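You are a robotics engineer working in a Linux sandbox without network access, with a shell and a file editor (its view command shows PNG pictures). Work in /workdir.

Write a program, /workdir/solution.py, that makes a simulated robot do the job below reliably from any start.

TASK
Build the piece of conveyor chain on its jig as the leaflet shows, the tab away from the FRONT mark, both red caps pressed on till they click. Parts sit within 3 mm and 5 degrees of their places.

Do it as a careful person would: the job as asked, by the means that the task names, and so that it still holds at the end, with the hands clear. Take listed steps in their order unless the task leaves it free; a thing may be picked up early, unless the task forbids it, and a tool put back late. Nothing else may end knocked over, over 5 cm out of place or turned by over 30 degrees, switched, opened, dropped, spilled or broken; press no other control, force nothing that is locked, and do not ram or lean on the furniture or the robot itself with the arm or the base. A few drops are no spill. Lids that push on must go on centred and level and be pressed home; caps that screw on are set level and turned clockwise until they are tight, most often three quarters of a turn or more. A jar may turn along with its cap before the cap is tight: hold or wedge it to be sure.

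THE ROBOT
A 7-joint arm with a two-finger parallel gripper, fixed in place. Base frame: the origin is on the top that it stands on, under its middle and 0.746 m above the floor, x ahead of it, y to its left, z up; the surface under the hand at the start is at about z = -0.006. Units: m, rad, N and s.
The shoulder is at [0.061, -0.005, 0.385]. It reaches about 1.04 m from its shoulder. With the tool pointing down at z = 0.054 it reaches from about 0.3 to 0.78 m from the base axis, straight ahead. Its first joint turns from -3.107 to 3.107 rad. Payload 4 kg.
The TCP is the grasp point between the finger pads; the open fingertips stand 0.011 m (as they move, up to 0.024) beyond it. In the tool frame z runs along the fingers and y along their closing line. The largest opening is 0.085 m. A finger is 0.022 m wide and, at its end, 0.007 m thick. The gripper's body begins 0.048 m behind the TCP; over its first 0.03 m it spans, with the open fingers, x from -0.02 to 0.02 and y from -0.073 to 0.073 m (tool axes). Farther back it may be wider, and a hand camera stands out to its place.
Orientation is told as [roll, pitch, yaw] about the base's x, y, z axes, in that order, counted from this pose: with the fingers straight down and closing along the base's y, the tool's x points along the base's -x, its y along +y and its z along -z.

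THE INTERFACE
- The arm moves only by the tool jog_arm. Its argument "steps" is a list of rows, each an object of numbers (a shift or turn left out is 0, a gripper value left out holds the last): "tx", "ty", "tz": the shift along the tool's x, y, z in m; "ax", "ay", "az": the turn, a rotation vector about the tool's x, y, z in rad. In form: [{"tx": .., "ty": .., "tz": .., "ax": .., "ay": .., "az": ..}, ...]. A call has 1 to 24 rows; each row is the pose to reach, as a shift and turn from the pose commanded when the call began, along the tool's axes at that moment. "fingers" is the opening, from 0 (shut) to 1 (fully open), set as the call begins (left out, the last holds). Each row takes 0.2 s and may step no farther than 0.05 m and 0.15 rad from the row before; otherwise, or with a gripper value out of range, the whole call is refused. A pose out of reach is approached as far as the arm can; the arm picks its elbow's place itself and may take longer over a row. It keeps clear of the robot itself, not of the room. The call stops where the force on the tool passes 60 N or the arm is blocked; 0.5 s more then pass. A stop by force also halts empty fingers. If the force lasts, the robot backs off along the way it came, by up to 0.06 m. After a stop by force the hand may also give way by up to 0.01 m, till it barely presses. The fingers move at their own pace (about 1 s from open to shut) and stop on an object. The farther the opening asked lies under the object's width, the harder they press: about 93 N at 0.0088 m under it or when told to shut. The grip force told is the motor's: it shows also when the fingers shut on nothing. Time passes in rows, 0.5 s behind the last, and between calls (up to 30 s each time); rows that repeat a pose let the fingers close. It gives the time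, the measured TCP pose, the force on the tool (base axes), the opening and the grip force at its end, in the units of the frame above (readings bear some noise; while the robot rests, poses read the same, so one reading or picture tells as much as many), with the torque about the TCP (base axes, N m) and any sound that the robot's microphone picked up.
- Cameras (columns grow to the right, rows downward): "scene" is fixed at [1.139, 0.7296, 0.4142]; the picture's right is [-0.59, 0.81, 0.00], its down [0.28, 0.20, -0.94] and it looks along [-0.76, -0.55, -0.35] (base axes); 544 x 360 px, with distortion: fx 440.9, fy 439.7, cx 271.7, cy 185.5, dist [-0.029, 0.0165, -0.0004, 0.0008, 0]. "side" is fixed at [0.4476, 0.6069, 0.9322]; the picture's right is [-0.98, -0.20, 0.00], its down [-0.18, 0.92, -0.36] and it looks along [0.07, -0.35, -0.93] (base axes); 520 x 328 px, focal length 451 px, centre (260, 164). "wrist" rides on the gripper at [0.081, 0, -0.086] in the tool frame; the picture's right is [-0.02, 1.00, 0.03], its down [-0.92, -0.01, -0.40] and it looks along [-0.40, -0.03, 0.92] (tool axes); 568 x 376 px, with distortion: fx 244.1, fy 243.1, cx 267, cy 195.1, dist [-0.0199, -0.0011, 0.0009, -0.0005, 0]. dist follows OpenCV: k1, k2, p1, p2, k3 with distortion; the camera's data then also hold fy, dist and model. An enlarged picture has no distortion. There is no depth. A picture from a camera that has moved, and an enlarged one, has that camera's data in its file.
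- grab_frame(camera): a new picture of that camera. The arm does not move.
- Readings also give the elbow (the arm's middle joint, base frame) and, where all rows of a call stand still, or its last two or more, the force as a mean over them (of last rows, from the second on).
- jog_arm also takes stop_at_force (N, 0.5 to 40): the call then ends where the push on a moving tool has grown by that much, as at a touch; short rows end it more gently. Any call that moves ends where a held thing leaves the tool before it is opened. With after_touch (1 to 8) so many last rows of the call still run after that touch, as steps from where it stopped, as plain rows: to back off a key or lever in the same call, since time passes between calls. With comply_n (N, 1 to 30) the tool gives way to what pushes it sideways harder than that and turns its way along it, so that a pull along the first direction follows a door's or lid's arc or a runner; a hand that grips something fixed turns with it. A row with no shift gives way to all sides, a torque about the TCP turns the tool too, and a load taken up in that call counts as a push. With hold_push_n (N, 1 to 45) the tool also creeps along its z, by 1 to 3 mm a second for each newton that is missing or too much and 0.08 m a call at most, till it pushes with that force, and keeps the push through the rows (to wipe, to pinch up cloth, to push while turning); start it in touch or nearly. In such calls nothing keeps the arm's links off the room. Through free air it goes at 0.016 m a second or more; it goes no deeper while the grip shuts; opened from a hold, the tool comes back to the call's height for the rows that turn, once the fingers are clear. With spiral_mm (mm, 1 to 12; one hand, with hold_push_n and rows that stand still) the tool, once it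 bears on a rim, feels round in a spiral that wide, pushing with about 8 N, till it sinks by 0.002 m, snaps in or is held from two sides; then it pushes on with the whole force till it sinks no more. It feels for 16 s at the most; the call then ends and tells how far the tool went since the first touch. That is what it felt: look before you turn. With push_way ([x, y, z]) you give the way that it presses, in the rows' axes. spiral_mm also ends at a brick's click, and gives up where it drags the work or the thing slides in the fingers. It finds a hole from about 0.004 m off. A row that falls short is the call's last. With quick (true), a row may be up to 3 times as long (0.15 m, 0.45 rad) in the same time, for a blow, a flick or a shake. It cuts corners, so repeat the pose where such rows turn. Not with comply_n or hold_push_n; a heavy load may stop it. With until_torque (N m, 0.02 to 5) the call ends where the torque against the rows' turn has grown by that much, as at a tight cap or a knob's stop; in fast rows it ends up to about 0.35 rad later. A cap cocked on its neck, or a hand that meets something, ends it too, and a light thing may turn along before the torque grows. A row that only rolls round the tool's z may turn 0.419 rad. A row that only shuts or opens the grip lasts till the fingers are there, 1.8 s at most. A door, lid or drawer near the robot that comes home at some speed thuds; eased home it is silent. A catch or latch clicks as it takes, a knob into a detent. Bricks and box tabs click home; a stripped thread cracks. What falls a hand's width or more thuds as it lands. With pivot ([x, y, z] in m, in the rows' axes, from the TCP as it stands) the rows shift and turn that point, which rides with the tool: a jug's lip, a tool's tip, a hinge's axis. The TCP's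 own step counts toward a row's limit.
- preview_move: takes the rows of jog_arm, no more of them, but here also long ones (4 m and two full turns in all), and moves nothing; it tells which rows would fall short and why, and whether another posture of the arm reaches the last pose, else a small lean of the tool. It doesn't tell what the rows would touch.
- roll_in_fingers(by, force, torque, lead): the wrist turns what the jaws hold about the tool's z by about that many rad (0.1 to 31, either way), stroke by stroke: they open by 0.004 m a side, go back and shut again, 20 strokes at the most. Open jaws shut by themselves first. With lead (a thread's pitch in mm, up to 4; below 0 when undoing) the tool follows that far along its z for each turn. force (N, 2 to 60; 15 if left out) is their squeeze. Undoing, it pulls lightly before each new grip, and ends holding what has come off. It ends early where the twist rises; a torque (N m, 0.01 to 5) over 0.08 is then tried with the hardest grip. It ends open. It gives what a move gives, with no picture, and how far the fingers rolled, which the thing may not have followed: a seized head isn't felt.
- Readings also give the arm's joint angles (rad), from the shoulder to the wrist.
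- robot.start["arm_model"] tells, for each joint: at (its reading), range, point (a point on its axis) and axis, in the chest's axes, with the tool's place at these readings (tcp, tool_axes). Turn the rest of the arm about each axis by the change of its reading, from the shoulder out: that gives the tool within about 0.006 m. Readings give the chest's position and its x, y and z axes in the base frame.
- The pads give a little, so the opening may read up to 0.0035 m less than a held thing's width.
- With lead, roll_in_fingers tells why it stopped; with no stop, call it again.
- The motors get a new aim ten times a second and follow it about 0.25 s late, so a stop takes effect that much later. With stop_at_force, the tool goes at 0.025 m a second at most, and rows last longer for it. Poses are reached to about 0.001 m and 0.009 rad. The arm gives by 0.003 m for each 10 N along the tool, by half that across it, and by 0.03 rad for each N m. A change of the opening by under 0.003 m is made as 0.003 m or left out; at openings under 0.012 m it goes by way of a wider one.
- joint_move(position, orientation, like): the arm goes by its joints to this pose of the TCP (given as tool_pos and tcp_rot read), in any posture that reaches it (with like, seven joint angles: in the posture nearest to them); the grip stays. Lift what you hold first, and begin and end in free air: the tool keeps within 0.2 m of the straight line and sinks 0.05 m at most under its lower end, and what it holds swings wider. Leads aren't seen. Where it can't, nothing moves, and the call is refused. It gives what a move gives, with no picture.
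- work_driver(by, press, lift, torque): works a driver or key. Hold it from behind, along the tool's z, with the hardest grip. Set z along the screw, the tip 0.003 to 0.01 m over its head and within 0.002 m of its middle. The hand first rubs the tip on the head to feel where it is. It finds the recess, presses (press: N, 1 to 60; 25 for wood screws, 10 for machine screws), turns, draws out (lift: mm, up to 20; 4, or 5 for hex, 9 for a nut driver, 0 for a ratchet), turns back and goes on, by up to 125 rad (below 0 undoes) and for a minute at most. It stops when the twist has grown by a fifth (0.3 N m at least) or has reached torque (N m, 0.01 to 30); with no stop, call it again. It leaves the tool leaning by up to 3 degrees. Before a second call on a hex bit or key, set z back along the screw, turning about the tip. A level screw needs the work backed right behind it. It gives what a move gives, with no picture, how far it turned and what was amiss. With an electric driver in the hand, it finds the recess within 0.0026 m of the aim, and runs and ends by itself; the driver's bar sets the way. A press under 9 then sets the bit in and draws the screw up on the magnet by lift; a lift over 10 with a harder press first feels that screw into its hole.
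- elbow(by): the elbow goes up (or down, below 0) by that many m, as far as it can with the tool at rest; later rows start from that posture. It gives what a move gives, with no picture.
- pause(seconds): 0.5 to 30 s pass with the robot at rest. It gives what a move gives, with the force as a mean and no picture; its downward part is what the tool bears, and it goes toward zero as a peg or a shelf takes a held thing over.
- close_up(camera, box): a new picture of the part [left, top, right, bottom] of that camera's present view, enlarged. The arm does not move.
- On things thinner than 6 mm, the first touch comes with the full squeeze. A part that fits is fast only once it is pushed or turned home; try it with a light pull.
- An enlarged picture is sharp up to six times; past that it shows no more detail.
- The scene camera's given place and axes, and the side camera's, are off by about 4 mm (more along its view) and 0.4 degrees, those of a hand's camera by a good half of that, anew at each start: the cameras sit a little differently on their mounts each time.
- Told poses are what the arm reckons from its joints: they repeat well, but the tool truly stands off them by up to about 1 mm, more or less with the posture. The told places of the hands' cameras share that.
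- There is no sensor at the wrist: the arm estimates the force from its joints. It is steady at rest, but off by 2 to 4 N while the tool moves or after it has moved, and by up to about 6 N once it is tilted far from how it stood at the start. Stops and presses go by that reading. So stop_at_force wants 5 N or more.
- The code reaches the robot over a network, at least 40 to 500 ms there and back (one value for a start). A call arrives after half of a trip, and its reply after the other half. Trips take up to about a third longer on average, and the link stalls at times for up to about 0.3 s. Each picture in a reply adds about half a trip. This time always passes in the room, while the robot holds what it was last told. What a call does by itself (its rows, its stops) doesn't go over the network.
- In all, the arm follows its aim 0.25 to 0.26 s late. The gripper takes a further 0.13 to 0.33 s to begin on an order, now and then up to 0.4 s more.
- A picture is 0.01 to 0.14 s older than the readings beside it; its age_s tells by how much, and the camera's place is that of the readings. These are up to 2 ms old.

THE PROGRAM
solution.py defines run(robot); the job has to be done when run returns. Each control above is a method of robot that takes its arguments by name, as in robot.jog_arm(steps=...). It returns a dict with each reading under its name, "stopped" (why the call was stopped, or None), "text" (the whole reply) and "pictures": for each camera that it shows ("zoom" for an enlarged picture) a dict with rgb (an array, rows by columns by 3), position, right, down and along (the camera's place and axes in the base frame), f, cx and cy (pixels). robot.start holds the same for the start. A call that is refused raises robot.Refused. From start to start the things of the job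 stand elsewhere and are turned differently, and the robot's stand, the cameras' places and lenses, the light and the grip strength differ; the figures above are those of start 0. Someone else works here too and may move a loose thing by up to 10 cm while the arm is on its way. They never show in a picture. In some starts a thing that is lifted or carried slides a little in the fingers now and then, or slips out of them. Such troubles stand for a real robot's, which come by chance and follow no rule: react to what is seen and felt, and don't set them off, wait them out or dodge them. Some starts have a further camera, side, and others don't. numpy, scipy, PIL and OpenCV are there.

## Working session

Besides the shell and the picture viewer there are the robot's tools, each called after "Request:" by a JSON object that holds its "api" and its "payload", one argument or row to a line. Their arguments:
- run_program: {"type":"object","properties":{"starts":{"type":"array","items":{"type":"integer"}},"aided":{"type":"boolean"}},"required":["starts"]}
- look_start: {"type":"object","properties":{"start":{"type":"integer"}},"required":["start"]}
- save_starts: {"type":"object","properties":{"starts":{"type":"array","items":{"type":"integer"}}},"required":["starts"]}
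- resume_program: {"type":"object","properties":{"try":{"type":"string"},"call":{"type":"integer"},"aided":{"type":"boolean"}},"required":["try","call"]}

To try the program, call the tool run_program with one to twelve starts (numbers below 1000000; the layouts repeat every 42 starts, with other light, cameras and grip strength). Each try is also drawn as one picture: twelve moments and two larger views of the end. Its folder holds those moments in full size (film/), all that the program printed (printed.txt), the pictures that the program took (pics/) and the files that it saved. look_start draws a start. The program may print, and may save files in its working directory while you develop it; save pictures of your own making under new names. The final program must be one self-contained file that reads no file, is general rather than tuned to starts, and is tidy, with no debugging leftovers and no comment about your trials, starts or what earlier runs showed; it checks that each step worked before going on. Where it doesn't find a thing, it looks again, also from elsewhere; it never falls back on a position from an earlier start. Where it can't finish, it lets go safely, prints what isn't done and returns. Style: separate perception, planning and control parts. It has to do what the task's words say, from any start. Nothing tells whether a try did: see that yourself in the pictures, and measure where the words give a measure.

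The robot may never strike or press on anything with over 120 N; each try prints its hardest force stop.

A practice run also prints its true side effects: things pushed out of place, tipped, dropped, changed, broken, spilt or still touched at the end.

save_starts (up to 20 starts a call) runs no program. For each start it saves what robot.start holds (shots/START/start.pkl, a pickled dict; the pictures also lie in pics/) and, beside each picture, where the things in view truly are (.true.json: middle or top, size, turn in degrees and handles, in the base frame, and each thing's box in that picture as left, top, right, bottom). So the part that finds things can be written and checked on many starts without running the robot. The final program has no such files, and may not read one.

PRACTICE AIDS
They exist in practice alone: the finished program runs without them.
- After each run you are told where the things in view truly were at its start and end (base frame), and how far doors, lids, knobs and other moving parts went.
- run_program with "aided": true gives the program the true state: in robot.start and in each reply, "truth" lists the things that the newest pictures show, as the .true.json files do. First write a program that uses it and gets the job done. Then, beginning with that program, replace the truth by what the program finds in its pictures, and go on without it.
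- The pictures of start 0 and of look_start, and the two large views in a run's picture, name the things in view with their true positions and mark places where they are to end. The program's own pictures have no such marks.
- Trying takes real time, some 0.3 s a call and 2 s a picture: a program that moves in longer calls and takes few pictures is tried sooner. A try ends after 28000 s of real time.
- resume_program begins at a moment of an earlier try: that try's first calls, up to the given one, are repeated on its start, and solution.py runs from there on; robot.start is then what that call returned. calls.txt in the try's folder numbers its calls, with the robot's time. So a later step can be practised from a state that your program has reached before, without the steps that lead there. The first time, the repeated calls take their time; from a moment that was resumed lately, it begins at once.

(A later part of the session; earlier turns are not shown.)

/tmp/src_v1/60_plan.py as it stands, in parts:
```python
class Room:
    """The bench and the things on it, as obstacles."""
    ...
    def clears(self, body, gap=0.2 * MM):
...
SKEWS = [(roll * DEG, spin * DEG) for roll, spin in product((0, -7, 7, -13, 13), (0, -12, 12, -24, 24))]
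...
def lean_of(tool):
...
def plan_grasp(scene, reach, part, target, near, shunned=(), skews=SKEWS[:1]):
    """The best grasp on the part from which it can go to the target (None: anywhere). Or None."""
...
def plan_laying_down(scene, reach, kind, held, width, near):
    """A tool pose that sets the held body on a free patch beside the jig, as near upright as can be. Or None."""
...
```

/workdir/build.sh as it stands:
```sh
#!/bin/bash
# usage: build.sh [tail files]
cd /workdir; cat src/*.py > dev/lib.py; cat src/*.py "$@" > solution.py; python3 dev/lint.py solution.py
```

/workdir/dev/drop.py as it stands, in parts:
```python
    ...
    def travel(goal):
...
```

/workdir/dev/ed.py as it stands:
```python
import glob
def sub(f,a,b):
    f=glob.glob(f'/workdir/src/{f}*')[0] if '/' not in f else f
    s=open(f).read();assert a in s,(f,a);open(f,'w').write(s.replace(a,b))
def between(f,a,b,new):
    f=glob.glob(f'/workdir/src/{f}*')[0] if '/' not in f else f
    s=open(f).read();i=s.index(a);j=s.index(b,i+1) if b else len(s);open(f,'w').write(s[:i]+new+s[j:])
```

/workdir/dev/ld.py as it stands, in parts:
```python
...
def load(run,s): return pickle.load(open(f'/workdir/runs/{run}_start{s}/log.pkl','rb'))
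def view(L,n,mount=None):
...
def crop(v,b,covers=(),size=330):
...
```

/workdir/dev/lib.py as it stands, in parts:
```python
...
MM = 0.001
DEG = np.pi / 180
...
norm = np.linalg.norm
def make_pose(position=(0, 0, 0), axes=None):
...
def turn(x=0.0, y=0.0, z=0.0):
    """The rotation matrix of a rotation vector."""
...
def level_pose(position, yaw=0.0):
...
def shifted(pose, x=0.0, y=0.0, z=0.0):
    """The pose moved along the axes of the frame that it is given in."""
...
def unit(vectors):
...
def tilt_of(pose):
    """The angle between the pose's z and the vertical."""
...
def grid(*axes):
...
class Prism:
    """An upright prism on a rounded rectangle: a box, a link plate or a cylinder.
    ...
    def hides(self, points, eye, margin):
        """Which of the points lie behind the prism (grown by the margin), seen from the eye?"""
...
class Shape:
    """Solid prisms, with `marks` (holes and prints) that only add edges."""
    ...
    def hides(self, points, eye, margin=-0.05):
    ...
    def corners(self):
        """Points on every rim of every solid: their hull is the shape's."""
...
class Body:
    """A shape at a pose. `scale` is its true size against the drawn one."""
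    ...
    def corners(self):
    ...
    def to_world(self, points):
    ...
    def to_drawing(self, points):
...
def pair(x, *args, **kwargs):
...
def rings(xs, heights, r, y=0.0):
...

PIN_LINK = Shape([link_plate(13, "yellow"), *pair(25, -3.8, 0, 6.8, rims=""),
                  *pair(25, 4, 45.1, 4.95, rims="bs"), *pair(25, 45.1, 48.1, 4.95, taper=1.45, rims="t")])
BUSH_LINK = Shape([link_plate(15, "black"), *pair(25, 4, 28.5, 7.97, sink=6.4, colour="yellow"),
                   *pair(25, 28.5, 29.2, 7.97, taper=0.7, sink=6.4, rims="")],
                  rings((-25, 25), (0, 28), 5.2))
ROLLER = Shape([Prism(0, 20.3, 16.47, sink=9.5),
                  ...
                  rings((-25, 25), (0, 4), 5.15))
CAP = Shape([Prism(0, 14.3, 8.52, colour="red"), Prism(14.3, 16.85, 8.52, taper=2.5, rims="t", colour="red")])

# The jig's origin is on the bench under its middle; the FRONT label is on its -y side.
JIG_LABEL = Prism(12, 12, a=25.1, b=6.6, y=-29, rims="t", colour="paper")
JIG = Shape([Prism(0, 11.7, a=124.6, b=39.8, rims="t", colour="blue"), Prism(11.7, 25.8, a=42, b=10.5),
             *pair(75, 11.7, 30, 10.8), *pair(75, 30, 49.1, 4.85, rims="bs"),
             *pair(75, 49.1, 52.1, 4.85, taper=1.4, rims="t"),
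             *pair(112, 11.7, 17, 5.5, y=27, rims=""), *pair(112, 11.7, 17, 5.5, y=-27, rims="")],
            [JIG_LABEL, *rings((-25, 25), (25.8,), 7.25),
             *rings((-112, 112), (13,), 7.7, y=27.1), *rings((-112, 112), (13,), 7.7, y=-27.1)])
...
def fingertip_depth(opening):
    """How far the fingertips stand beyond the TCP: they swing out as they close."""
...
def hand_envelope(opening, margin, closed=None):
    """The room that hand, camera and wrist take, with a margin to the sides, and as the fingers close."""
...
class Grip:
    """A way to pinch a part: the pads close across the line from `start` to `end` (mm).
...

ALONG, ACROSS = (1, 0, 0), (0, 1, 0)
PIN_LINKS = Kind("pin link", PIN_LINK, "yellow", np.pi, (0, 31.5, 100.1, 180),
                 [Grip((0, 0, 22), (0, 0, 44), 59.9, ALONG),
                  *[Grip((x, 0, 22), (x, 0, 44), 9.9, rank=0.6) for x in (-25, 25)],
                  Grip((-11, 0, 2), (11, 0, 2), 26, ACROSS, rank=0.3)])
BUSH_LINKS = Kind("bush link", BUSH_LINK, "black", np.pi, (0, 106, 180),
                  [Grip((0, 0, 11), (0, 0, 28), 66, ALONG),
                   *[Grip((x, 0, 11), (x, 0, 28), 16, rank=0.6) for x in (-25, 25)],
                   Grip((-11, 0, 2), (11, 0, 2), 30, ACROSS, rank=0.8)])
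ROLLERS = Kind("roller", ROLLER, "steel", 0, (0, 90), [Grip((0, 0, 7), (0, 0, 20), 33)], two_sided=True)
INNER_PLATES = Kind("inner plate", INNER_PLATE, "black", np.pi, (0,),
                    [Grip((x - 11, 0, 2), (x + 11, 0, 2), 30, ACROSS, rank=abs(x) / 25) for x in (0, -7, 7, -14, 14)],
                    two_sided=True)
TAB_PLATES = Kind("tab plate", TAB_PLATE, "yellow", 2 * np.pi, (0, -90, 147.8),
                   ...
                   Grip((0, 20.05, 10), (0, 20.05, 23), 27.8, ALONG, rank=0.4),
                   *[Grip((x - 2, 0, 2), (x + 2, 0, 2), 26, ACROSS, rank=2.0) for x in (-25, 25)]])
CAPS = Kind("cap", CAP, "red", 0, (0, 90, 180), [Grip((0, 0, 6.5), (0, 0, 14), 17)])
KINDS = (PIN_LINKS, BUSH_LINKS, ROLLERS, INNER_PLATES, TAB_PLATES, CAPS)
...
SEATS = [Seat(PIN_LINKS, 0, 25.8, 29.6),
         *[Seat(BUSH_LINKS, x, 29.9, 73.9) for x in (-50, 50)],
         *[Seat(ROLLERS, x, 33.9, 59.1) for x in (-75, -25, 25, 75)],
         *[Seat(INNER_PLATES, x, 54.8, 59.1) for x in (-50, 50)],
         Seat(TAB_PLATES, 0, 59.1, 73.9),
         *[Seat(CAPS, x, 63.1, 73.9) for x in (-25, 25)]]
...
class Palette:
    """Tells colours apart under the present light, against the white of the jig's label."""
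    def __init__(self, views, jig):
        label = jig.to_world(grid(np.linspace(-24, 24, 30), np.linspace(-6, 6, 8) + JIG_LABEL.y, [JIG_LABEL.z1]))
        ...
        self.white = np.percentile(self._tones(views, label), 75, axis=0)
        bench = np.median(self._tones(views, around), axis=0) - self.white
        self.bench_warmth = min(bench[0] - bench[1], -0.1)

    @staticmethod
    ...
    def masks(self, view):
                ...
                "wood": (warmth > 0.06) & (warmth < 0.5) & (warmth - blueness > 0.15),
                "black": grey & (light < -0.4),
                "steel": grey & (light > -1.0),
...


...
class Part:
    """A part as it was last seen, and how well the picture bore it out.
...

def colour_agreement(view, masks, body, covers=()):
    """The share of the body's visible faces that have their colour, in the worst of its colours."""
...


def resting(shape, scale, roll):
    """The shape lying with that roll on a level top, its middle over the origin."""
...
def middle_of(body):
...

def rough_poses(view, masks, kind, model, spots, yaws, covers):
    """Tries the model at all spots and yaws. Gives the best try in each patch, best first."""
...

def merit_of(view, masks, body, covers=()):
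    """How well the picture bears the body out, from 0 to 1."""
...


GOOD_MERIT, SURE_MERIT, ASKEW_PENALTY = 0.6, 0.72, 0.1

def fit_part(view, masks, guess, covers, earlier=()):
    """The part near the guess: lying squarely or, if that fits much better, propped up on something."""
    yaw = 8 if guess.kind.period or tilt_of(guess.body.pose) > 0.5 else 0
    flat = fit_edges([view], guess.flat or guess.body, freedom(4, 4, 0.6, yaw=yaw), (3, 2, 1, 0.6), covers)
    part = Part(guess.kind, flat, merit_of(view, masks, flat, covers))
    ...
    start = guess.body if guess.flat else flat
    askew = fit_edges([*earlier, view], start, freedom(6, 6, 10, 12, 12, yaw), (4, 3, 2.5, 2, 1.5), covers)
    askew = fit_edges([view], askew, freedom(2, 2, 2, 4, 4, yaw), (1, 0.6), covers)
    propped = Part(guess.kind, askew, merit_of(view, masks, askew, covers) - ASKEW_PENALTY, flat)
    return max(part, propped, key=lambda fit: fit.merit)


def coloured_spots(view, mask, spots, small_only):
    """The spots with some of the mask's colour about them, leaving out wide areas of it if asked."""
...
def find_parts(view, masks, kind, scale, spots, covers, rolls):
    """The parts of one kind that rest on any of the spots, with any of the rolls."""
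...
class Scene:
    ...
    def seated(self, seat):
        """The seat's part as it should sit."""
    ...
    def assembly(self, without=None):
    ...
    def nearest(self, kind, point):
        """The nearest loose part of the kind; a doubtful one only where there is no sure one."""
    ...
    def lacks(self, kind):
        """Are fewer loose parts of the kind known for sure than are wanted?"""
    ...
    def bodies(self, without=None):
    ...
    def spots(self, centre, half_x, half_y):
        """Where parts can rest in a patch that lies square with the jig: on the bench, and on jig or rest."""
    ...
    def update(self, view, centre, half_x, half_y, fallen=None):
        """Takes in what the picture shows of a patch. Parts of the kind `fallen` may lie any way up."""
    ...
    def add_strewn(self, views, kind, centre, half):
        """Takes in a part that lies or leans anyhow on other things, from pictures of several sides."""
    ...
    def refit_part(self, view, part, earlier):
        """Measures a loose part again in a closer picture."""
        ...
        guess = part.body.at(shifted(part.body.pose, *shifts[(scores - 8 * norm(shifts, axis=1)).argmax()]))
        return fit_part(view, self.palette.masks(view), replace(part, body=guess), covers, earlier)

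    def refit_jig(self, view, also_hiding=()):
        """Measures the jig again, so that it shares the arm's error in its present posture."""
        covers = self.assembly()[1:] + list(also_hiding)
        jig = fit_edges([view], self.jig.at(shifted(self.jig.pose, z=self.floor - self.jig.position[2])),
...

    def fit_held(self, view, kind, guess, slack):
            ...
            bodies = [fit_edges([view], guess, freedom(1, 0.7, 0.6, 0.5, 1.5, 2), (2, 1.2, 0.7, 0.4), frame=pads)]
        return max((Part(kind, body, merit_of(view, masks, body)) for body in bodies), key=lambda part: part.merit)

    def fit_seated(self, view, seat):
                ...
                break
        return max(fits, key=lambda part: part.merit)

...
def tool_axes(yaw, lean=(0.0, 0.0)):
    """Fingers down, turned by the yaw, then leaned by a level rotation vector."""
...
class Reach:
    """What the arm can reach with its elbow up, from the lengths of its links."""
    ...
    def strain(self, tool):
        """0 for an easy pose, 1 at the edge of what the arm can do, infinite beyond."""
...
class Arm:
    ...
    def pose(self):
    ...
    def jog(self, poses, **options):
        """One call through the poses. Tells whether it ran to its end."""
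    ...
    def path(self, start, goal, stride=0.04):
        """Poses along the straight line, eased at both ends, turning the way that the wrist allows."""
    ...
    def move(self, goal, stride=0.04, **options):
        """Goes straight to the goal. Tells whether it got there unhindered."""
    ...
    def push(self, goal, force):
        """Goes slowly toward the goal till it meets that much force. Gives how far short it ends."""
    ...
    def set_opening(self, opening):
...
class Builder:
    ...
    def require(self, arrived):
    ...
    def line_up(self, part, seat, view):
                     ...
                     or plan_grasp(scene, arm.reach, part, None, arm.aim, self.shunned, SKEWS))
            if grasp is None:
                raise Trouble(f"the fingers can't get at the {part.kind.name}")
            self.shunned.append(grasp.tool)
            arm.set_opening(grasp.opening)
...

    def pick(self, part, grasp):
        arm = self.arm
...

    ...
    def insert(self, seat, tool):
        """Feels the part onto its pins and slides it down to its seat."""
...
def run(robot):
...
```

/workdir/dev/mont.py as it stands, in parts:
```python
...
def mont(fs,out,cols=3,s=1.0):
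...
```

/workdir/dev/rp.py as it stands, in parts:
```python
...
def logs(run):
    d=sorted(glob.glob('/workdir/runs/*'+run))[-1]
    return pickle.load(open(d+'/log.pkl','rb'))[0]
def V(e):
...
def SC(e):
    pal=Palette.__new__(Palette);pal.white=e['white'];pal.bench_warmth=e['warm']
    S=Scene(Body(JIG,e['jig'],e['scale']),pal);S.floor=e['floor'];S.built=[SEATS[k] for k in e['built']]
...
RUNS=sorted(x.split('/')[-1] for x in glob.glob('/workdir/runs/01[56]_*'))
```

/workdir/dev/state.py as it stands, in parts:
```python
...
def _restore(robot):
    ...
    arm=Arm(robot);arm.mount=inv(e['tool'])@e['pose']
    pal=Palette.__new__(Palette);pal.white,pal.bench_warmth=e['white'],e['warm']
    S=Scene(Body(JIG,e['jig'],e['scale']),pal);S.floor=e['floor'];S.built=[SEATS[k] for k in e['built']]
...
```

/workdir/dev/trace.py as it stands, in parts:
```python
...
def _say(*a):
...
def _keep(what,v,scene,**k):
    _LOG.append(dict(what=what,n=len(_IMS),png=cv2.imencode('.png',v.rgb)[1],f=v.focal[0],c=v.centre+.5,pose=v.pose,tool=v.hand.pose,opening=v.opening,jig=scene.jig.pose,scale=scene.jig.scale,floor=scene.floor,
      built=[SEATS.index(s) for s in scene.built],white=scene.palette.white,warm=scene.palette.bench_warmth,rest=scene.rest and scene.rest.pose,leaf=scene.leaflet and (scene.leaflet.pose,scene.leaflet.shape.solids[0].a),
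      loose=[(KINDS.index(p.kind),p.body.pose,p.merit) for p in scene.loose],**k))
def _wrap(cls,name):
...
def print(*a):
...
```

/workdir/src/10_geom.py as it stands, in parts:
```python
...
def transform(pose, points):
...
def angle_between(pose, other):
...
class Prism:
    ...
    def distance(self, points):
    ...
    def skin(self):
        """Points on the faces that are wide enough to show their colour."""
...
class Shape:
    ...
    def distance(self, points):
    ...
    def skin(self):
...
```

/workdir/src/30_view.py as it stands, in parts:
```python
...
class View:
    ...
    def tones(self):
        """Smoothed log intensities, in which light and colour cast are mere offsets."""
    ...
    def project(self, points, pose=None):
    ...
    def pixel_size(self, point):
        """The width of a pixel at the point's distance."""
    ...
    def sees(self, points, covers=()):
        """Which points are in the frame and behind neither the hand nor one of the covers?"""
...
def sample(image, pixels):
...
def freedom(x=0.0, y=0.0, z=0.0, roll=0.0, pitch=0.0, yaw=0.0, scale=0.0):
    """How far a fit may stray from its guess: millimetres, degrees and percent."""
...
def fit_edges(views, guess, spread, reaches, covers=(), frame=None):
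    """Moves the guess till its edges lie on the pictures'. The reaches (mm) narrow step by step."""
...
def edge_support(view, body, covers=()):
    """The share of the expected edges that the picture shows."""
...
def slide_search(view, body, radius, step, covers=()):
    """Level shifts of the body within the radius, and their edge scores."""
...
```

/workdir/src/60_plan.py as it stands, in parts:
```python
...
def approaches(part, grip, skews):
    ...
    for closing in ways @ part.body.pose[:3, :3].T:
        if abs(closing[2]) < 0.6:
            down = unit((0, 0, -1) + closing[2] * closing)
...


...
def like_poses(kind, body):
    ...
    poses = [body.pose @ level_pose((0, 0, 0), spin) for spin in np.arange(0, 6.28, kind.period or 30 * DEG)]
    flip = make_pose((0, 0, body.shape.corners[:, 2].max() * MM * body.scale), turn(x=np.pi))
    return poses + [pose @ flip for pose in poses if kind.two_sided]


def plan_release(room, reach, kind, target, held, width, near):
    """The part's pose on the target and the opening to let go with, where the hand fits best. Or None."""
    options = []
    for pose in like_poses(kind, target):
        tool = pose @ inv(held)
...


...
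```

```bash
cd /workdir/dev; cat > at.py <<'EOF'
from rp import *
def at(run,p,first,n=4,half=.05,size=220,what=('update','strewn','part')):
    ims=[];p=np.array(p,float)
    for i,e in enumerate(logs(run)):
        if e['n']<first or e['what'] not in what: continue
        v=V(e)
        if not v.sees(p[None]+grid((-.02,.02),(-.02,.02),[0])).all(): continue
        c=v.project(p);k=size/2/(half/v.pixel_size(p))
        im=cv2.warpAffine(v.rgb[:,:,::-1],np.array([[k,0,size/2-k*c[0]],[0,k,size/2-k*c[1]]]),(size,size),flags=cv2.INTER_CUBIC)
        cv2.putText(im,'%s L%d %s'%(run[4:],i,e['what']),(2,12),0,.42,(255,255,255),1);ims.append(im)
        if len(ims)==n: break
    return ims+[np.zeros((size,size,3),np.uint8)]*(n-len(ims))
EOF
python3 -c "
from at import *
mont(at('018_start13',(0.376, 0.545, 0.011),19,5)+at('018_start19',(0.339, 0.378, 0.004),46,5)+at('018_start42',(0.53, 0.36, 0.006),40,5)+at('018_start17',(0.498, -0.134, 0.018),19,5,.07),'../pics/a.png',5)"; grep -A8 "== bush link 50" ../runs/018_start42/trace.txt | cut -c1-150
```

```text
== bush link 50  t=838 real 2330
  update #52 5s bush link r1.00 r0.98 r0.98 r0.95 i1.00 i0.97 t0.97 c0.96 c0.94
  update #53 38s bush link r1.00 r0.98 r0.98 r0.95 i1.00 i0.97 t0.97 c0.96 c0.94
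  update #54 39s bush link r1.00 r0.98 r0.98 r0.95 i1.00 i0.97 t0.97 c0.96 c0.94
  update #55 19s bush link r1.00 r0.98 r0.98 r0.95 i1.00 i0.97 t0.97 c0.96 c0.94
  strewn log78 100s []
  strewn log81 71s []
  strewn log84 119s []
  update #56 3s bush link r1.00 r0.98 r0.98 r0.95 i1.00 i0.97 t0.97 c0.96 c0.94
```

View /workdir/pics/a.png

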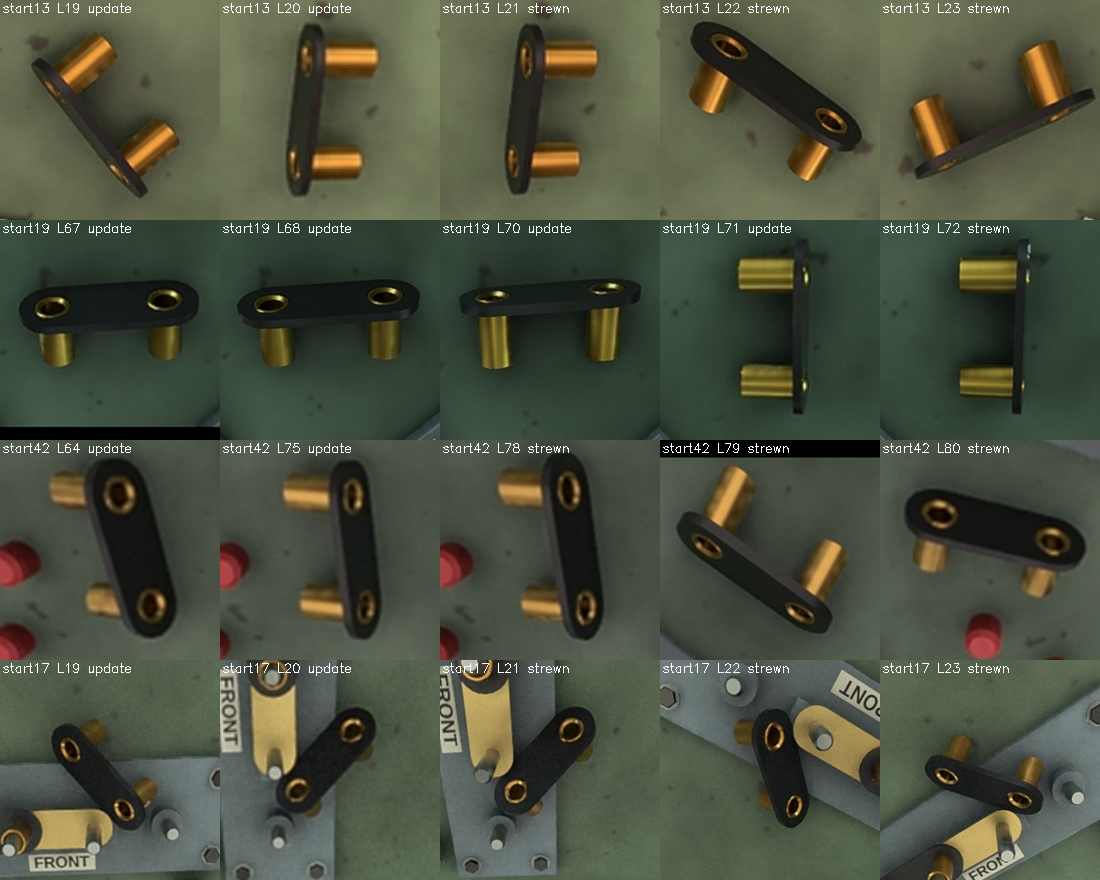

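```bash
cd /workdir/dev; cat > c9.py <<'EOF'
from rp import *
ims=[]
for run,p,ks in (('018_start13',(0.376, 0.545),(19,22)),('018_start19',(0.339, 0.378),(67,71)),('018_start42',(0.53, 0.36),(64,79))):
    L=logs(run)
    for k in ks:
        e=L[k];v,S=V(e),SC(e);masks=S.palette.masks(v);m=resting(BUSH_LINK,e['scale'],106);best=[]
        for yaw in np.arange(0,360,6)*DEG:
            b=m.at(level_pose((*p,S.floor),yaw)@m.pose);sh,sc=slide_search(v,b,.009,.0015);best.append((sc.max(),b.at(shifted(b.pose,*sh[sc.argmax()]))))
        P=max((fit_part(v,masks,Part(BUSH_LINKS,b),[]) for _,b in sorted(best,key=lambda x:-x[0])[:5]),key=lambda p:p.merit);b=P.body
        pts,col=b.shape.skin;seen=~b.shape.hides(pts,b.to_drawing(v.eye));u=np.round(v.project(b.to_world(pts))).astype(int);t=v.tones[u[:,1],u[:,0]]-S.palette.white
        sp=S.spots(np.array(p),.03,.03)[0];cs=coloured_spots(v,masks['black'],sp,True)
        print(run,k,'merit %.2f edge %.2f'%(P.merit,edge_support(v,b)),{str(c):(round(masks[c][u[:,1],u[:,0]][seen&(col==c)].mean(),2).item(),np.median(np.c_[t[:,0]-t[:,1],t[:,2]-t[:,1],t.mean(1)][seen&(col==c)],0).astype(float).round(2).tolist()) for c in sorted(set(col)) if (seen&(col==c)).any()},'warm %.2f'%S.palette.bench_warmth,'spot gap %.0f'%(norm((cs-middle_of(b))[:,:2],axis=1).min(initial=1)/MM),len(find_parts(v,masks,BUSH_LINKS,e['scale'],sp,[],(106,))))
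        ims.append(crop(v,b,(),200))
mont(ims,'../pics/a.png',6)
EOF
python3 c9.py
```

```text
018_start13 19 merit 0.35 edge 0.51 {'black': (0.32, [-0.1, -0.08, -1.18]), 'yellow': (0.88, [0.17, -0.6, -0.98])} warm -0.16 spot gap 6 0
018_start13 22 merit 0.25 edge 0.83 {'black': (0.0, [-0.13, -0.02, -1.55]), 'yellow': (0.89, [0.14, -0.55, -1.11])} warm -0.16 spot gap 1 0
018_start19 67 merit 0.81 edge 0.81 {'black': (0.95, [-0.05, 0.09, -1.39]), 'yellow': (0.86, [0.13, -0.39, -0.9])} warm -0.15 spot gap 1 1
018_start19 71 merit 0.34 edge 0.60 {'black': (0.37, [-0.01, -0.01, -1.06]), 'yellow': (0.85, [0.15, -0.54, -0.58])} warm -0.15 spot gap 4 0
018_start42 64 merit 0.42 edge 0.67 {'black': (0.26, [-0.08, 0.04, -1.54]), 'yellow': (0.88, [0.11, -0.34, -0.67])} warm -0.15 spot gap 1 0
018_start42 79 merit 0.25 edge 0.77 {'black': (0.03, [-0.12, -0.02, -1.35]), 'yellow': (0.79, [0.14, -0.44, -0.88])} warm -0.15 spot gap 1 0
```

View /workdir/pics/a.png

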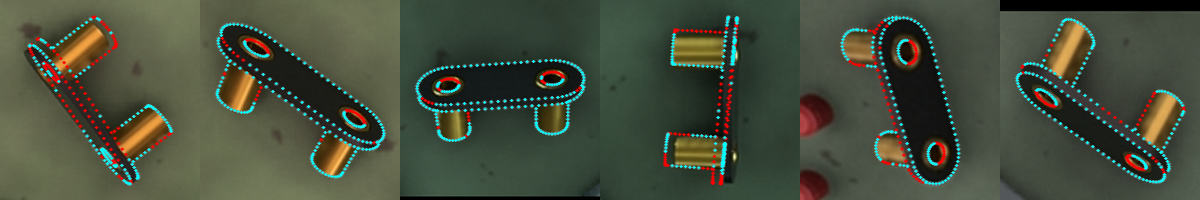

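```bash
cd /workdir/dev; grep -A75 "== cap 25" ../runs/018_start43/trace.txt | grep "pregrasp\|grasp at\|strewn\|REC" | cut -c1-130; grep -A12 "DROP at \[-27" ../runs/018_start8/trace.txt | cut -c1-120 | head -6; python3 - <<'EOF'
from at import *
I=pickle.load(open('/workdir/runs/018_start43/log.pkl','rb'))[1]
ims=[cv2.resize(cv2.imdecode(I[k],1),(200,200),interpolation=cv2.INTER_AREA) for k in (150,154,155,169,170,174,175,179,180,192,197,210)]
L=logs('018_start8');S=SC(L[-1]);p=S.nearest(INNER_PLATES,S.jig.position);print(S.jig.to_drawing(middle_of(p.body)),tilt_of(p.body.pose)/DEG,p.merit)
ims+=at('018_start8',middle_of(p.body),75,3,.07,200)+[crop(V(L[-1]),p.body,S.assembly(),200)]
I=pickle.load(open('/workdir/runs/018_start42/log.pkl','rb'))[1];ims+=[cv2.resize(cv2.imdecode(I[k],1),(200,200),interpolation=cv2.INTER_AREA) for k in (18,23)]
mont(ims,'../pics/a.png',6)
EOF
```

```text
  pregrasp #160 1.00 [0.5, -0.0, -0.0] [0.0, 0.0, 0.0]
  grasp at [0.778, 0.006, 0.028] lean 5 twist -0.8 w 17.4 open 30 held [-0.9, 0.0, 28.1] 
  RECOVER <run_path>.Trouble: dropped cap on purpose
  strewn log206 16s []
  pregrasp #169 1.00 [0.2, -0.6, -0.2] [0.0, -0.0, 5.5]
  grasp at [0.664, 0.126, 0.026] lean 10 twist -0.8 w 17.4 open 30 held [-1.8, -0.0, 9.8] 
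  strewn log217 26s [('#172', '0.79 t91', [122.0, -113.0, 9.0])]
  pregrasp #174 0.87 [-0.4, 0.2, -1.2] [2.7, -1.8, 1.8]
  grasp at [0.535, 0.121, 0.028] lean 18 twist -0.2 w 17.4 open 30 held [-9.9, 0.0, 25.0] 
  pregrasp #178 0.87 [-0.7, -0.0, -3.2] [-0.0, 0.6, -4.3]
  pregrasp #179 0.89 [-0.0, 0.3, 0.3] [0.2, 0.1, 0.0]
  grasp at [0.532, 0.125, 0.025] lean 0 twist -0.4 w 17.4 open 30 held [0.1, 0.0, 10.8] 
  strewn log229 16s [('#182', '0.68 t170', [109.0, -114.0, 4.0])]
  DROP at [-27.0, -5.0, 87.0]
  RECOVER <run_path>.Trouble: dropped inner plate on purpose
  update #75 11s inner plate i0.97 i0.87 t0.91 c0.95 c0.94
  update #76 10s  i0.97 i0.87 t0.91 c0.95 c0.94
  RECOVER <run_path>.Trouble: the fingers can't get at the inner plate
  update #77 14s inner plate i0.97 i0.87 t0.91 c0.95 c0.94
[-54.7307461  -29.11328606  13.73763188] 0.0 0.8717948717948718
```

View /workdir/pics/a.png

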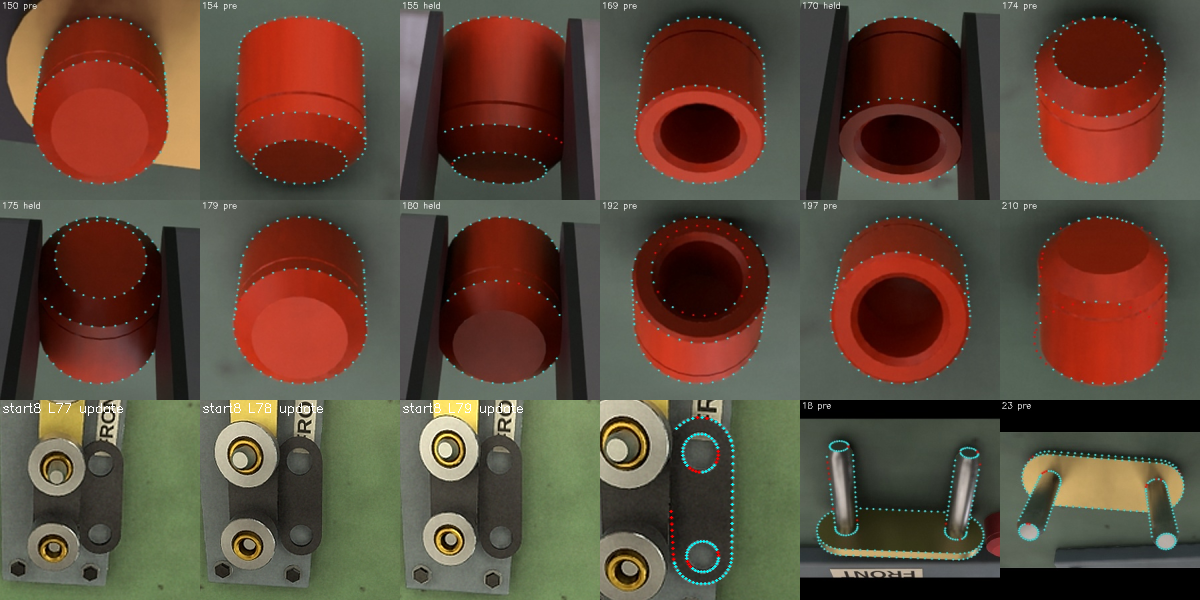

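```bash
cd /workdir/dev; cat > /tmp/e.py <<'EOF'
import sys;sys.path.insert(0,'/workdir/dev')
from ed import *
sub('20','''*pair(25, -3.8, 0, 6.8, rims=""),''','''*pair(25, -3.8, 0, 6.8, rims="b"),''')
sub('20','rings((-25, 25), (0, 28), 5.2))','rings((-25, 25), (28,), 5.2) + rings((-25, 25), (0,), 7.9))')
between('20','CAP = Shape','# The jig','''CAP = Shape([Prism(0, 14.3, 8.52, sink=6.2, colour="red"), Prism(14.3, 16.85, 8.52, taper=2.5, rims="t", colour="red")],
            rings((0,), (1.2,), 5.0))

''')
sub('40','''        self.bench_warmth = min(bench[0] - bench[1], -0.1)
''','''        self.bench_warmth, self.bench_light = min(bench[0] - bench[1], -0.1), bench.mean()
''')
sub('40','"black": grey & (light < -0.4),','"black": grey & (light < -0.4) | (light < self.bench_light - 0.35) & (warmth < 0.12),')
between('40','def merit_of','GOOD_MERIT, SURE','''def shows_wrong_end(view, cap):
    """Is a dark bore to be seen where the cap's shut end should be, or none at its open end?"""
    facing = unit(view.eye - middle_of(cap)) @ cap.pose[:3, 2]
    height = CAP.corners[:, 2].max() * (facing > 0)
    inner, outer = (cap.to_world(Prism(height, height, r).rim(True)[0]) for r in (3.0, 5.6))
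    if abs(facing) < 0.3 or view.sees(outer).mean() < 0.8:
        return False
    middle, rim = (np.median(sample(view.tones, view.project(ring)[None])[..., 0]) for ring in (inner, outer))
    return (rim - middle > 0.17) == (facing > 0)


def merit_of(view, masks, body, covers=()):
    """How well the picture bears the body out, from 0 to 1."""
    merit = edge_support(view, body, covers) * min(1.0, 0.3 + colour_agreement(view, masks, body, covers) * 1.2)
    return 0.65 * merit if body.shape is CAP and shows_wrong_end(view, body) else merit


''')
between('40','    flat = fit_edges([view], guess.flat','    askew = fit_edges([*earlier','''
    def settled(start, reaches):
        body = fit_edges([view], start, freedom(4, 4, 0.6, yaw=yaw), reaches, covers, make_pose(middle_of(start)))
        return Part(guess.kind, body, merit_of(view, masks, body, covers))

    part = settled(guess.flat or guess.body, (3, 2, 1, 0.6))
    if part.merit < 0.8:
        shifts, scores = slide_search(view, part.body, 0.005, 0.0008, covers)
        part = best_of([part, settled(part.body.at(shifted(part.body.pose, *shifts[scores.argmax()])), (1.2, 0.6))])
    if part.merit > 0.88:
        return part
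    start = guess.body if guess.flat else part.body
''')
sub('40','''    propped = Part(guess.kind, askew, merit_of(view, masks, askew, covers) - ASKEW_PENALTY, flat)
    return max(part, propped, key=lambda fit: fit.merit)''','''    return best_of([part, Part(guess.kind, askew, merit_of(view, masks, askew, covers) - ASKEW_PENALTY, part.body)])''')
sub('40','def colour_agreement','''def best_of(parts):
    return max(parts, key=lambda part: part.merit)


def colour_agreement''')
sub('45','max((Part(kind, body, merit_of(view, masks, body)) for body in bodies), key=lambda part: part.merit)','best_of(Part(kind, body, merit_of(view, masks, body)) for body in bodies)')
sub('45','max(fits, key=lambda part: part.merit)','best_of(fits)');sub('80','max(fits, key=lambda part: part.merit)','best_of(fits)')
sub('/workdir/dev/trace.py','warm=scene.palette.bench_warmth,','warm=scene.palette.bench_warmth,light=scene.palette.bench_light,')
sub('/workdir/dev/state.py',"=e['white'],e['warm']","=e['white'],e['warm'];pal.bench_light=e.get('light',-.8)")
sub('/workdir/dev/rp.py',"    return pickle.load(open(d+'/log.pkl','rb'))[0]","""    L=pickle.load(open(d+'/log.pkl','rb'))[0]
    if 'light' not in L[0]:
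        P=Palette([V(e) for e in L[1:3]],Body(JIG,L[0]['jig'],L[0]['scale']))
        for e in L: e['light']=P.bench_light+P.white.mean()-L[0]['white'].mean()
    return L""")
sub('/workdir/dev/rp.py',"pal.bench_warmth=e['warm']","pal.bench_warmth=e['warm'];pal.bench_light=e['light']")
EOF
python3 /tmp/e.py; cd ..; ./build.sh dev/trace.py dev/drop.py | grep -v LONG; cd dev; python3 c9.py; cat > c10.py <<'EOF'
from rp import *
L={e['n']:e for e in logs('018_start43')}
def val(view,cap):
    facing = unit(view.eye - middle_of(cap)) @ cap.pose[:3, 2];height = 16.85*(facing > 0)
    m,r=(np.median(sample(view.tones, view.project(cap.to_world(Prism(height, height, r).rim(True)[0]))[None])[..., 0]) for r in (3,5.6));return round(float(r-m),2)
for n in (150,154,169,174,179,192,197,210):
    e=L[n];v,S=V(e),SC(e);b=Body(CAP,e['guess'],e['scale']);f=b.at(b.pose@make_pose((0,0,16.85*MM*b.scale),turn(x=np.pi)))
    print(n,[(round(float(p.merit),2),round(tilt_of(p.body.pose)/DEG),val(v,p.body)) for g in (b,f) for p in [S.refit_part(v,Part(CAPS,g),[]) if not S.loose.clear() else 0]])
X=[]
for r in RUNS:
    for e in [e for e in logs(r) if e['what']=='update'][4::2]:
        v,S=V(e),SC(e);m=S.palette.masks(v)
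        for p in S.loose:
            if p.kind is CAPS and v.sees(p.body.corners,S.assembly()).all(): X.append(val(v,fit_edges([v],p.body,freedom(4,4,.6),(3,2,1,.6))))
print(len(X),np.percentile(X,[0,5,50,95,99,100]))
EOF
python3 c10.py
```

```text
018_start13 19 merit 0.80 edge 0.80 {'black': (1.0, [-0.12, -0.12, -1.15]), 'yellow': (1.0, [0.17, -0.56, -1.04])} warm -0.16 spot gap 1 1
018_start13 22 merit 0.93 edge 0.93 {'black': (1.0, [-0.13, -0.02, -1.55]), 'yellow': (0.89, [0.14, -0.55, -1.11])} warm -0.16 spot gap 1 1
018_start19 67 merit 0.87 edge 0.87 {'black': (1.0, [-0.05, 0.09, -1.39]), 'yellow': (0.91, [0.13, -0.41, -0.9])} warm -0.15 spot gap 1 1
018_start19 71 merit 0.72 edge 0.72 {'black': (0.76, [-0.09, -0.04, -1.04]), 'yellow': (0.88, [0.15, -0.54, -0.67])} warm -0.15 spot gap 1 1
018_start42 64 merit 0.80 edge 0.80 {'black': (1.0, [-0.08, 0.04, -1.54]), 'yellow': (0.88, [0.11, -0.34, -0.67])} warm -0.15 spot gap 1 2
018_start42 79 merit 0.87 edge 0.87 {'black': (1.0, [-0.12, -0.02, -1.34]), 'yellow': (0.79, [0.14, -0.44, -0.88])} warm -0.15 spot gap 1 1
150 [(0.48, 180, -0.0), (0.94, 0, -0.0)]
154 [(1.0, 90, -0.04), (0.67, 90, 0.19)]
169 [(0.84, 180, 0.83), (0.5, 0, 0.82)]
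174 [(0.86, 90, -0.0), (0.39, 89, 0.05)]
179 [(0.47, 179, -0.02), (0.98, 1, -0.01)]
192 [(0.52, 90, 0.49), (0.83, 90, 0.5)]
197 [(0.87, 180, 0.7), (0.54, 0, 0.65)]
210 [(0.25, 180, -0.01), (0.43, 0, -0.02)]
54 [-0.25   -0.06   -0.03    0.0035  0.01    0.01  ]
```

```bash
cd /workdir/dev; cat > /tmp/e.py <<'EOF'
import sys;sys.path.insert(0,'/workdir/dev')
from ed import *
sub('40','def rough_poses','''def end_for_end(body):
    """The body turned over about its x, in the same room."""
    return body.at(body.pose @ make_pose((0, 0, body.shape.corners[:, 2].max() * MM * body.scale), turn(x=np.pi)))


def rough_poses''')
between('60','    flip = make_pose','\n\n\ndef plan_release','''    return poses + [end_for_end(body.at(pose)).pose for pose in poses if kind.two_sided]''')
between('45','        return fit_part(view, self.palette.masks(view), replace','\n\n    def refit_jig','''        guesses = [replace(part, body=guess)] + [Part(CAPS, end_for_end(guess))] * (part.kind is CAPS)
        return best_of(fit_part(view, self.palette.masks(view), guess, covers, earlier) for guess in guesses)''')
sub('25','''ALONG, ACROSS = (1, 0, 0), (0, 1, 0)
''','''ALONG, ACROSS, THROUGH = (1, 0, 0), (0, 1, 0), (0, 0, 1)


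def face_grips(*xs):
    return [Grip((x, -12, 2), (x, 12, 2), 4, THROUGH, rank=2.0 + abs(x) / 50) for x in xs]


''')
sub('25','26, ACROSS, rank=0.3)])','26, ACROSS, rank=0.3), *face_grips(0)])')
sub('25','30, ACROSS, rank=0.8)])','30, ACROSS, rank=0.8),\n                   *[Grip((x - 3, 0, 2), (x + 3, 0, 2), 30, ACROSS, rank=2.0) for x in (-23, 23)], *face_grips(0)])')
sub('25','''for x in (0, -7, 7, -14, 14)],
                    two_sided=True)''','''for x in (0, -7, 7, -14, 14)]
                    + face_grips(0, -25, 25), two_sided=True)''')
sub('25','rank=2.0) for x in (-25, 25)]])\nCAPS','rank=2.0) for x in (-25, 25)],\n                   *face_grips(0, -25, 25)])\nCAPS')
sub('60','abs(closing[2]) < 0.6','abs(closing[2]) < 0.75')
s=open('/workdir/src/60_plan.py').read().rstrip('\n')+'''


def plan_drag(scene, reach, part, shunned):
    """A pose that sets the shut fingertips on the part, and the shift that drags it into the open. Or None."""
    room, hand = Room(scene, without=part), hand_envelope(0.0, MM)
    others, points, middle = scene.bodies(without=part), part.body.corners + (0, 0, 0.003), middle_of(part.body)

    def gaps(shift):
        return np.min([other.distance(points + shift) for other in others], axis=0)

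    def merit(shift):
        remote = max(norm(middle + shift - reach.shoulder) - 0.8, 0)
        return np.minimum(gaps(shift + (0, 0, 0.01)), 0.03).mean() - remote

    shifts = [turn(z=angle) @ (0.035, 0, 0) for angle in np.arange(0, 360, 20) * DEG]
    least = min(gaps(0).min(), 0) - MM
    shifts = [shift for shift in shifts if all(gaps(shift * share).min() > least for share in np.linspace(0.1, 1, 7))]
    touches = part.body.to_world(np.vstack([part.body.shape.skin[0], [part.body.to_drawing(middle)]]))
    for shift in sorted(shifts, key=merit, reverse=True)[:5]:
        tools = [make_pose(touch, tool_axes(yaw, lean * unit(np.cross((0, 0, 1), shift))[:2]))
                 for touch, yaw, lean in product(touches, np.arange(0, 360, 30) * DEG, (0, 15 * DEG, 35 * DEG))]
        costs = [60 * norm((tool[:3, 3] - middle)[:2]) + lean_of(tool) + reach.strain(tool)
                 + sum(angle_between(tool, other) < 25 * DEG for other in shunned) for tool in tools]
        for k in np.argsort(costs)[:min(np.isfinite(costs).sum(), 600)]:
            lowest = tools[k] @ make_pose((0, 0, -fingertip_depth(0)))
            descent = (Body(hand, shifted(lowest, z=z)) for z in np.arange(0.05, -0.002, -0.002))
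            touching = next((body for body in descent if gap_between(body, part.body) < 0), None)
            if touching and all(room.clears(touching.at(shifted(touching.pose, *shift * share)), MM)
                                for share in (0, 0.3, 0.6, 1)):
                return touching.pose, shift
    return None
'''
open('/workdir/src/60_plan.py','w').write(s)
s=open('/workdir/src/10_geom.py').read().rstrip('\n')+'''


def gap_between(body, other):
    return min(body.distance(other.corners).min(), other.distance(body.corners).min())
'''
open('/workdir/src/10_geom.py','w').write(s)
sub('80','''            if grasp is None:
                raise''','''            if grasp is None:
                self.drag(part)
                raise''')
sub('80','''    def pick(self''','''    def drag(self, part):
        """Sets the shut fingers on a part that they can't get round, and draws it into the open."""
        arm = self.arm
        if plan := plan_drag(self.scene, arm.reach, part, self.shunned):
            tool, shift = plan
            self.shunned.append(tool)
            arm.set_opening(0)
            self.require(self.travel(shifted(tool, z=0.02)))
            arm.push(shifted(tool, z=-0.003), 7)
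            arm.move(shifted(arm.aim, *shift), 0.004, stop_at_force=22)

    def pick(self''')
s=open('/workdir/dev/trace.py').read()+'''@_wrap(Builder,'drag')
def _(old,self,part):
    _say('  NUDGE');_ST['v']=1;old(self,part);_ST['v']=0
'''
open('/workdir/dev/trace.py','w').write(s)
EOF
python3 /tmp/e.py; cd ..; ./build.sh dev/trace.py dev/drop.py | grep -v LONG; cd dev; cat > c11.py <<'EOF'
from rp import *
R=Reach(pickle.load(open('/workdir/shots/0/start.pkl','rb')))
for run,kind in (('018_start8',INNER_PLATES),('018_start17',BUSH_LINKS)):
    L=logs(run);S=SC(L[-1]);p=S.nearest(kind,S.jig.position);seat=SEATS[len(S.built)];t=time.time()
    print(run,'tilt',tilt_of(p.body.pose)/DEG,p.body.pose[2,:3].round(2),p.merit)
    g=plan_grasp(S,R,p,S.seated(seat),L[-1]['tool']) or plan_grasp(S,R,p,None,L[-1]['tool'],(),SKEWS)
    print(' grasp',g and (lean_of(g.tool)/DEG,g.width,g.square),time.time()-t);t=time.time()
    if g:
        h=p.body.at(g.held);T=plan_laying_down(S,R,kind,h,g.width,g.tool);print(' lay',lean_of(T)/DEG,tilt_of(T@g.held)/DEG,(h.at(T@g.held).corners[:,2].min()-S.floor)/MM)
    d=plan_drag(S,R,p,[]);print(' drag',d and (p.body.to_drawing(transform(d[0],(0,0,fingertip_depth(0)))).round(),lean_of(d[0])/DEG,(d[1]@S.jig.pose[:3,:3]/MM).round()),time.time()-t)
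EOF
python3 c11.py
```

```text
018_start8 tilt 0.0 [0. 0. 1.] 0.8717948717948718
 grasp None 4.935658693313599
 drag (array([0., 0., 6.]), np.float64(14.999999999999982), array([  5., -35.,   0.])) 0.4980137348175049
018_start17 tilt 135.07823520531645 [-0.25  0.66 -0.71] 0.7393364928909952
 grasp None 7.179865837097168
 drag (array([-6., 15., -1.]), np.float64(0.0), array([-4., 35.,  0.])) 0.8063666820526123
```

```bash
cd /workdir/dev; cat > c12.py <<'EOF'
# replays what followed each drop till the part is known for sure
from rp import *
import re,sys
cv2.setNumThreads(1)
for d in sorted(glob.glob('/workdir/runs/'+sys.argv[1]+'*'))[int(sys.argv[2])::2]:
    run=d.split('/')[-1];L=logs(run);T=open(d+'/trace.txt').read()
    for n in re.findall(r'(?:on purpose|slipped out of the fingers)\n(?:    jog.*\n)*  update #(\d+)',T):
        i=i0=[k for k,e in enumerate(L) if e['n']==int(n) and e['what']=='update'][0];S=SC(L[i]);kind=KINDS[L[i]['args'][3]];out=[];before=[middle_of(p.body) for p in S.loose]
        while L[i]['what'] in('update','strewn') and len(out)<4:
            e=L[i]
            if e['what']=='update': c,hx,hy,f=e['args'];S.update(V(e),c,hx,hy,kind);i+=1
            else: S.add_strewn([V(x) for x in L[i:i+3]],kind,*e['args'][1:]);i+=3
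            new=[p for p in S.loose if all(norm(middle_of(p.body)-b)>.005 for b in before)]
            out.append(e['what'][0]+':'+','.join('%s%.2ft%d'%(p.kind.name[0],p.merit,tilt_of(p.body.pose)/DEG) for p in new))
            if not S.lacks(kind) or i>=len(L): break
        print(run,'L%d'%i0,kind.name,*out,'LACKS'*S.lacks(kind),[S.jig.to_drawing(middle_of(p.body)).round().astype(int).tolist() for p in new],flush=True)
EOF
export OMP_NUM_THREADS=1 OPENBLAS_NUM_THREADS=1; (timeout 575 python3 c12.py 018 0 > /tmp/c0.txt 2>&1 & timeout 575 python3 c12.py 018 1 > /tmp/c1.txt 2>&1; wait); cat /tmp/c0.txt /tmp/c1.txt
```

```text
018_start13 L19 bush link u:b0.81t106  [[-164, 120, 11]]
018_start19 L13 bush link u:b0.89t0  [[-199, -73, 14]]
018_start19 L23 bush link u:b0.80t106  [[80, -56, 11]]
018_start43 L25 roller u: u: s: u: LACKS []
018_start43 L81 roller u:r0.85t0 u:r0.89t0 s:r0.89t0 u:r0.89t0 LACKS [[10, -114, 10]]
018_start43 L123 roller u:r0.74t3  [[27, 0, 41]]
Traceback (most recent call last):
  File "/workdir/dev/c12.py", line 16, in <module>
    print(run,'L%d'%i0,kind.name,*out,'LACKS'*S.lacks(kind),[S.jig.to_drawing(middle_of(p.body)).round().astype(int).tolist() for p in new],flush=True)
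                                      ~~~~~~~^~~~~~~~~~~~~~
TypeError: can't multiply sequence by non-int of type 'numpy.bool'
Traceback (most recent call last):
  File "/workdir/dev/c12.py", line 16, in <module>
    print(run,'L%d'%i0,kind.name,*out,'LACKS'*S.lacks(kind),[S.jig.to_drawing(middle_of(p.body)).round().astype(int).tolist() for p in new],flush=True)
                                      ~~~~~~~^~~~~~~~~~~~~~
TypeError: can't multiply sequence by non-int of type 'numpy.bool'
```

```bash
cd /workdir/dev; sed -i "s/'LACKS'\*S.lacks(kind)/'LACKS'*int(S.lacks(kind))/" c12.py
export OMP_NUM_THREADS=1 OPENBLAS_NUM_THREADS=1; (timeout 575 python3 c12.py 018 0 > /tmp/c0.txt 2>&1 & timeout 575 python3 c12.py 018 1 > /tmp/c1.txt 2>&1; wait); tail -n +7 /tmp/c0.txt; cat /tmp/c1.txt; grep -A60 "== roller -75" ../runs/018_start43/trace.txt | grep "pregrasp\|grasp at\|strewn\| in \|seated" | cut -c1-110 | head -9;  grep -A4 "== roller 75\|== roller 25" ../runs/018_start43/trace.txt | cut -c1-110
```

```text
018_start43 L163 inner plate u: u: s:i0.82t0  [[49, 1, 62]]
018_start43 L183 cap u: u: s: s: LACKS []
018_start43 L204 cap u: u: s: u: LACKS []
018_start8 L13 bush link u:b0.91t0,r0.91t0  [[-82, 132, 14], [-113, 67, 10]]
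018_start8 L33 roller u:r0.92t0  [[2, -136, 10]]
018_start8 L43 roller u:r0.74t90  [[-214, 111, 16]]
018_start8 L54 roller u:r0.76t20  [[48, 58, 9]]
018_start8 L67 roller u:r0.78t0  [[91, -34, 22]]
018_start8 L77 inner plate u:i0.87t0  [[-55, -29, 14]]
018_start17 L19 bush link u:b0.63t180 u:i0.86t0 s:b0.73t135  [[36, 36, 23]]
018_start42 L10 pin link u:c0.92t0 u:c0.92t0,p0.60t100 s:c0.92t0,p0.60t100 u:c0.92t0,p0.60t100 LACKS [[-65, -63, 8], [-15, -93, 10]]
018_start42 L41 bush link u:b0.86t106  [[-54, -96, 11]]
018_start44 L14 bush link u:r0.69t0 u:r0.74t0 s:b0.90t29,r0.74t0  [[-42, 64, 25], [-78, 58, 10]]
018_start44 L43 roller u:r0.89t0  [[-2, -102, 10]]
018_start44 L77 inner plate u: u: s: u: LACKS []
018_start44 L101 tab plate u:t0.90t0  [[-3, 80, 12]]
018_start9 L7 pin link u: u: s:p0.94t0  [[0, 0, 49]]
018_start9 L37 bush link u:r0.88t0 u:b0.76t105  [[-17, 101, 11]]
018_start9 L126 roller u:r0.83t5  [[-23, 0, 41]]
018_start9 L164 tab plate u:t0.96t0  [[19, 65, 12]]
018_start9 L180 cap u:c0.84t90  [[-64, -158, 8]]
  pregrasp #23 0.85 [0.2, 0.0, -0.0] [0.0, 0.0, 0.0]
  grasp at [0.622, 0.045, 0.027] lean 0 twist 0.7 w 33.7 open 47 held [0.0, -0.0, 27.5] 
  strewn log27 58s []
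  strewn log34 54s [('#31', '0.93 t0', [-159.0, -109.0, 10.0])]
  strewn log37 67s [('#32', '0.97 t0', [82.0, -114.0, 10.0])]
  strewn log40 55s []
  pregrasp #42 0.83 [-0.5, -0.3, -0.1] [0.0, 0.0, 0.0]
  grasp at [0.736, -0.075, 0.027] lean 0 twist -0.7 w 33.7 open 47 held [0.0, -0.0, 27.5] 
  in [0.6, 0.4, -0.4]
== roller 25  t=1106 real 2452
  update #87 9s roller r0.99 r0.79t90 i1.00 i0.97 t0.94 c0.94 c0.93
  update #88 15s roller r0.99 r0.79t90 i1.00 i0.97 t0.94 c0.94 c0.93
  update #89 28s roller r0.99 r0.79t90 i1.00 i0.97 t0.94 c0.94 c0.93
  update #90 30s roller r0.99 r0.79t90 i1.00 i0.97 t0.94 c0.94 c0.93
--
== roller 75  t=1319 real 2770
  update #104 1s  i1.00 i0.97 t0.94 c0.93 c0.73
  update #105 3s roller i1.00 i0.97 t0.94 c0.93 c0.73
  update #106 4s roller i1.00 i0.97 t0.94 c0.93 c0.73
  strewn log140 36s []
```

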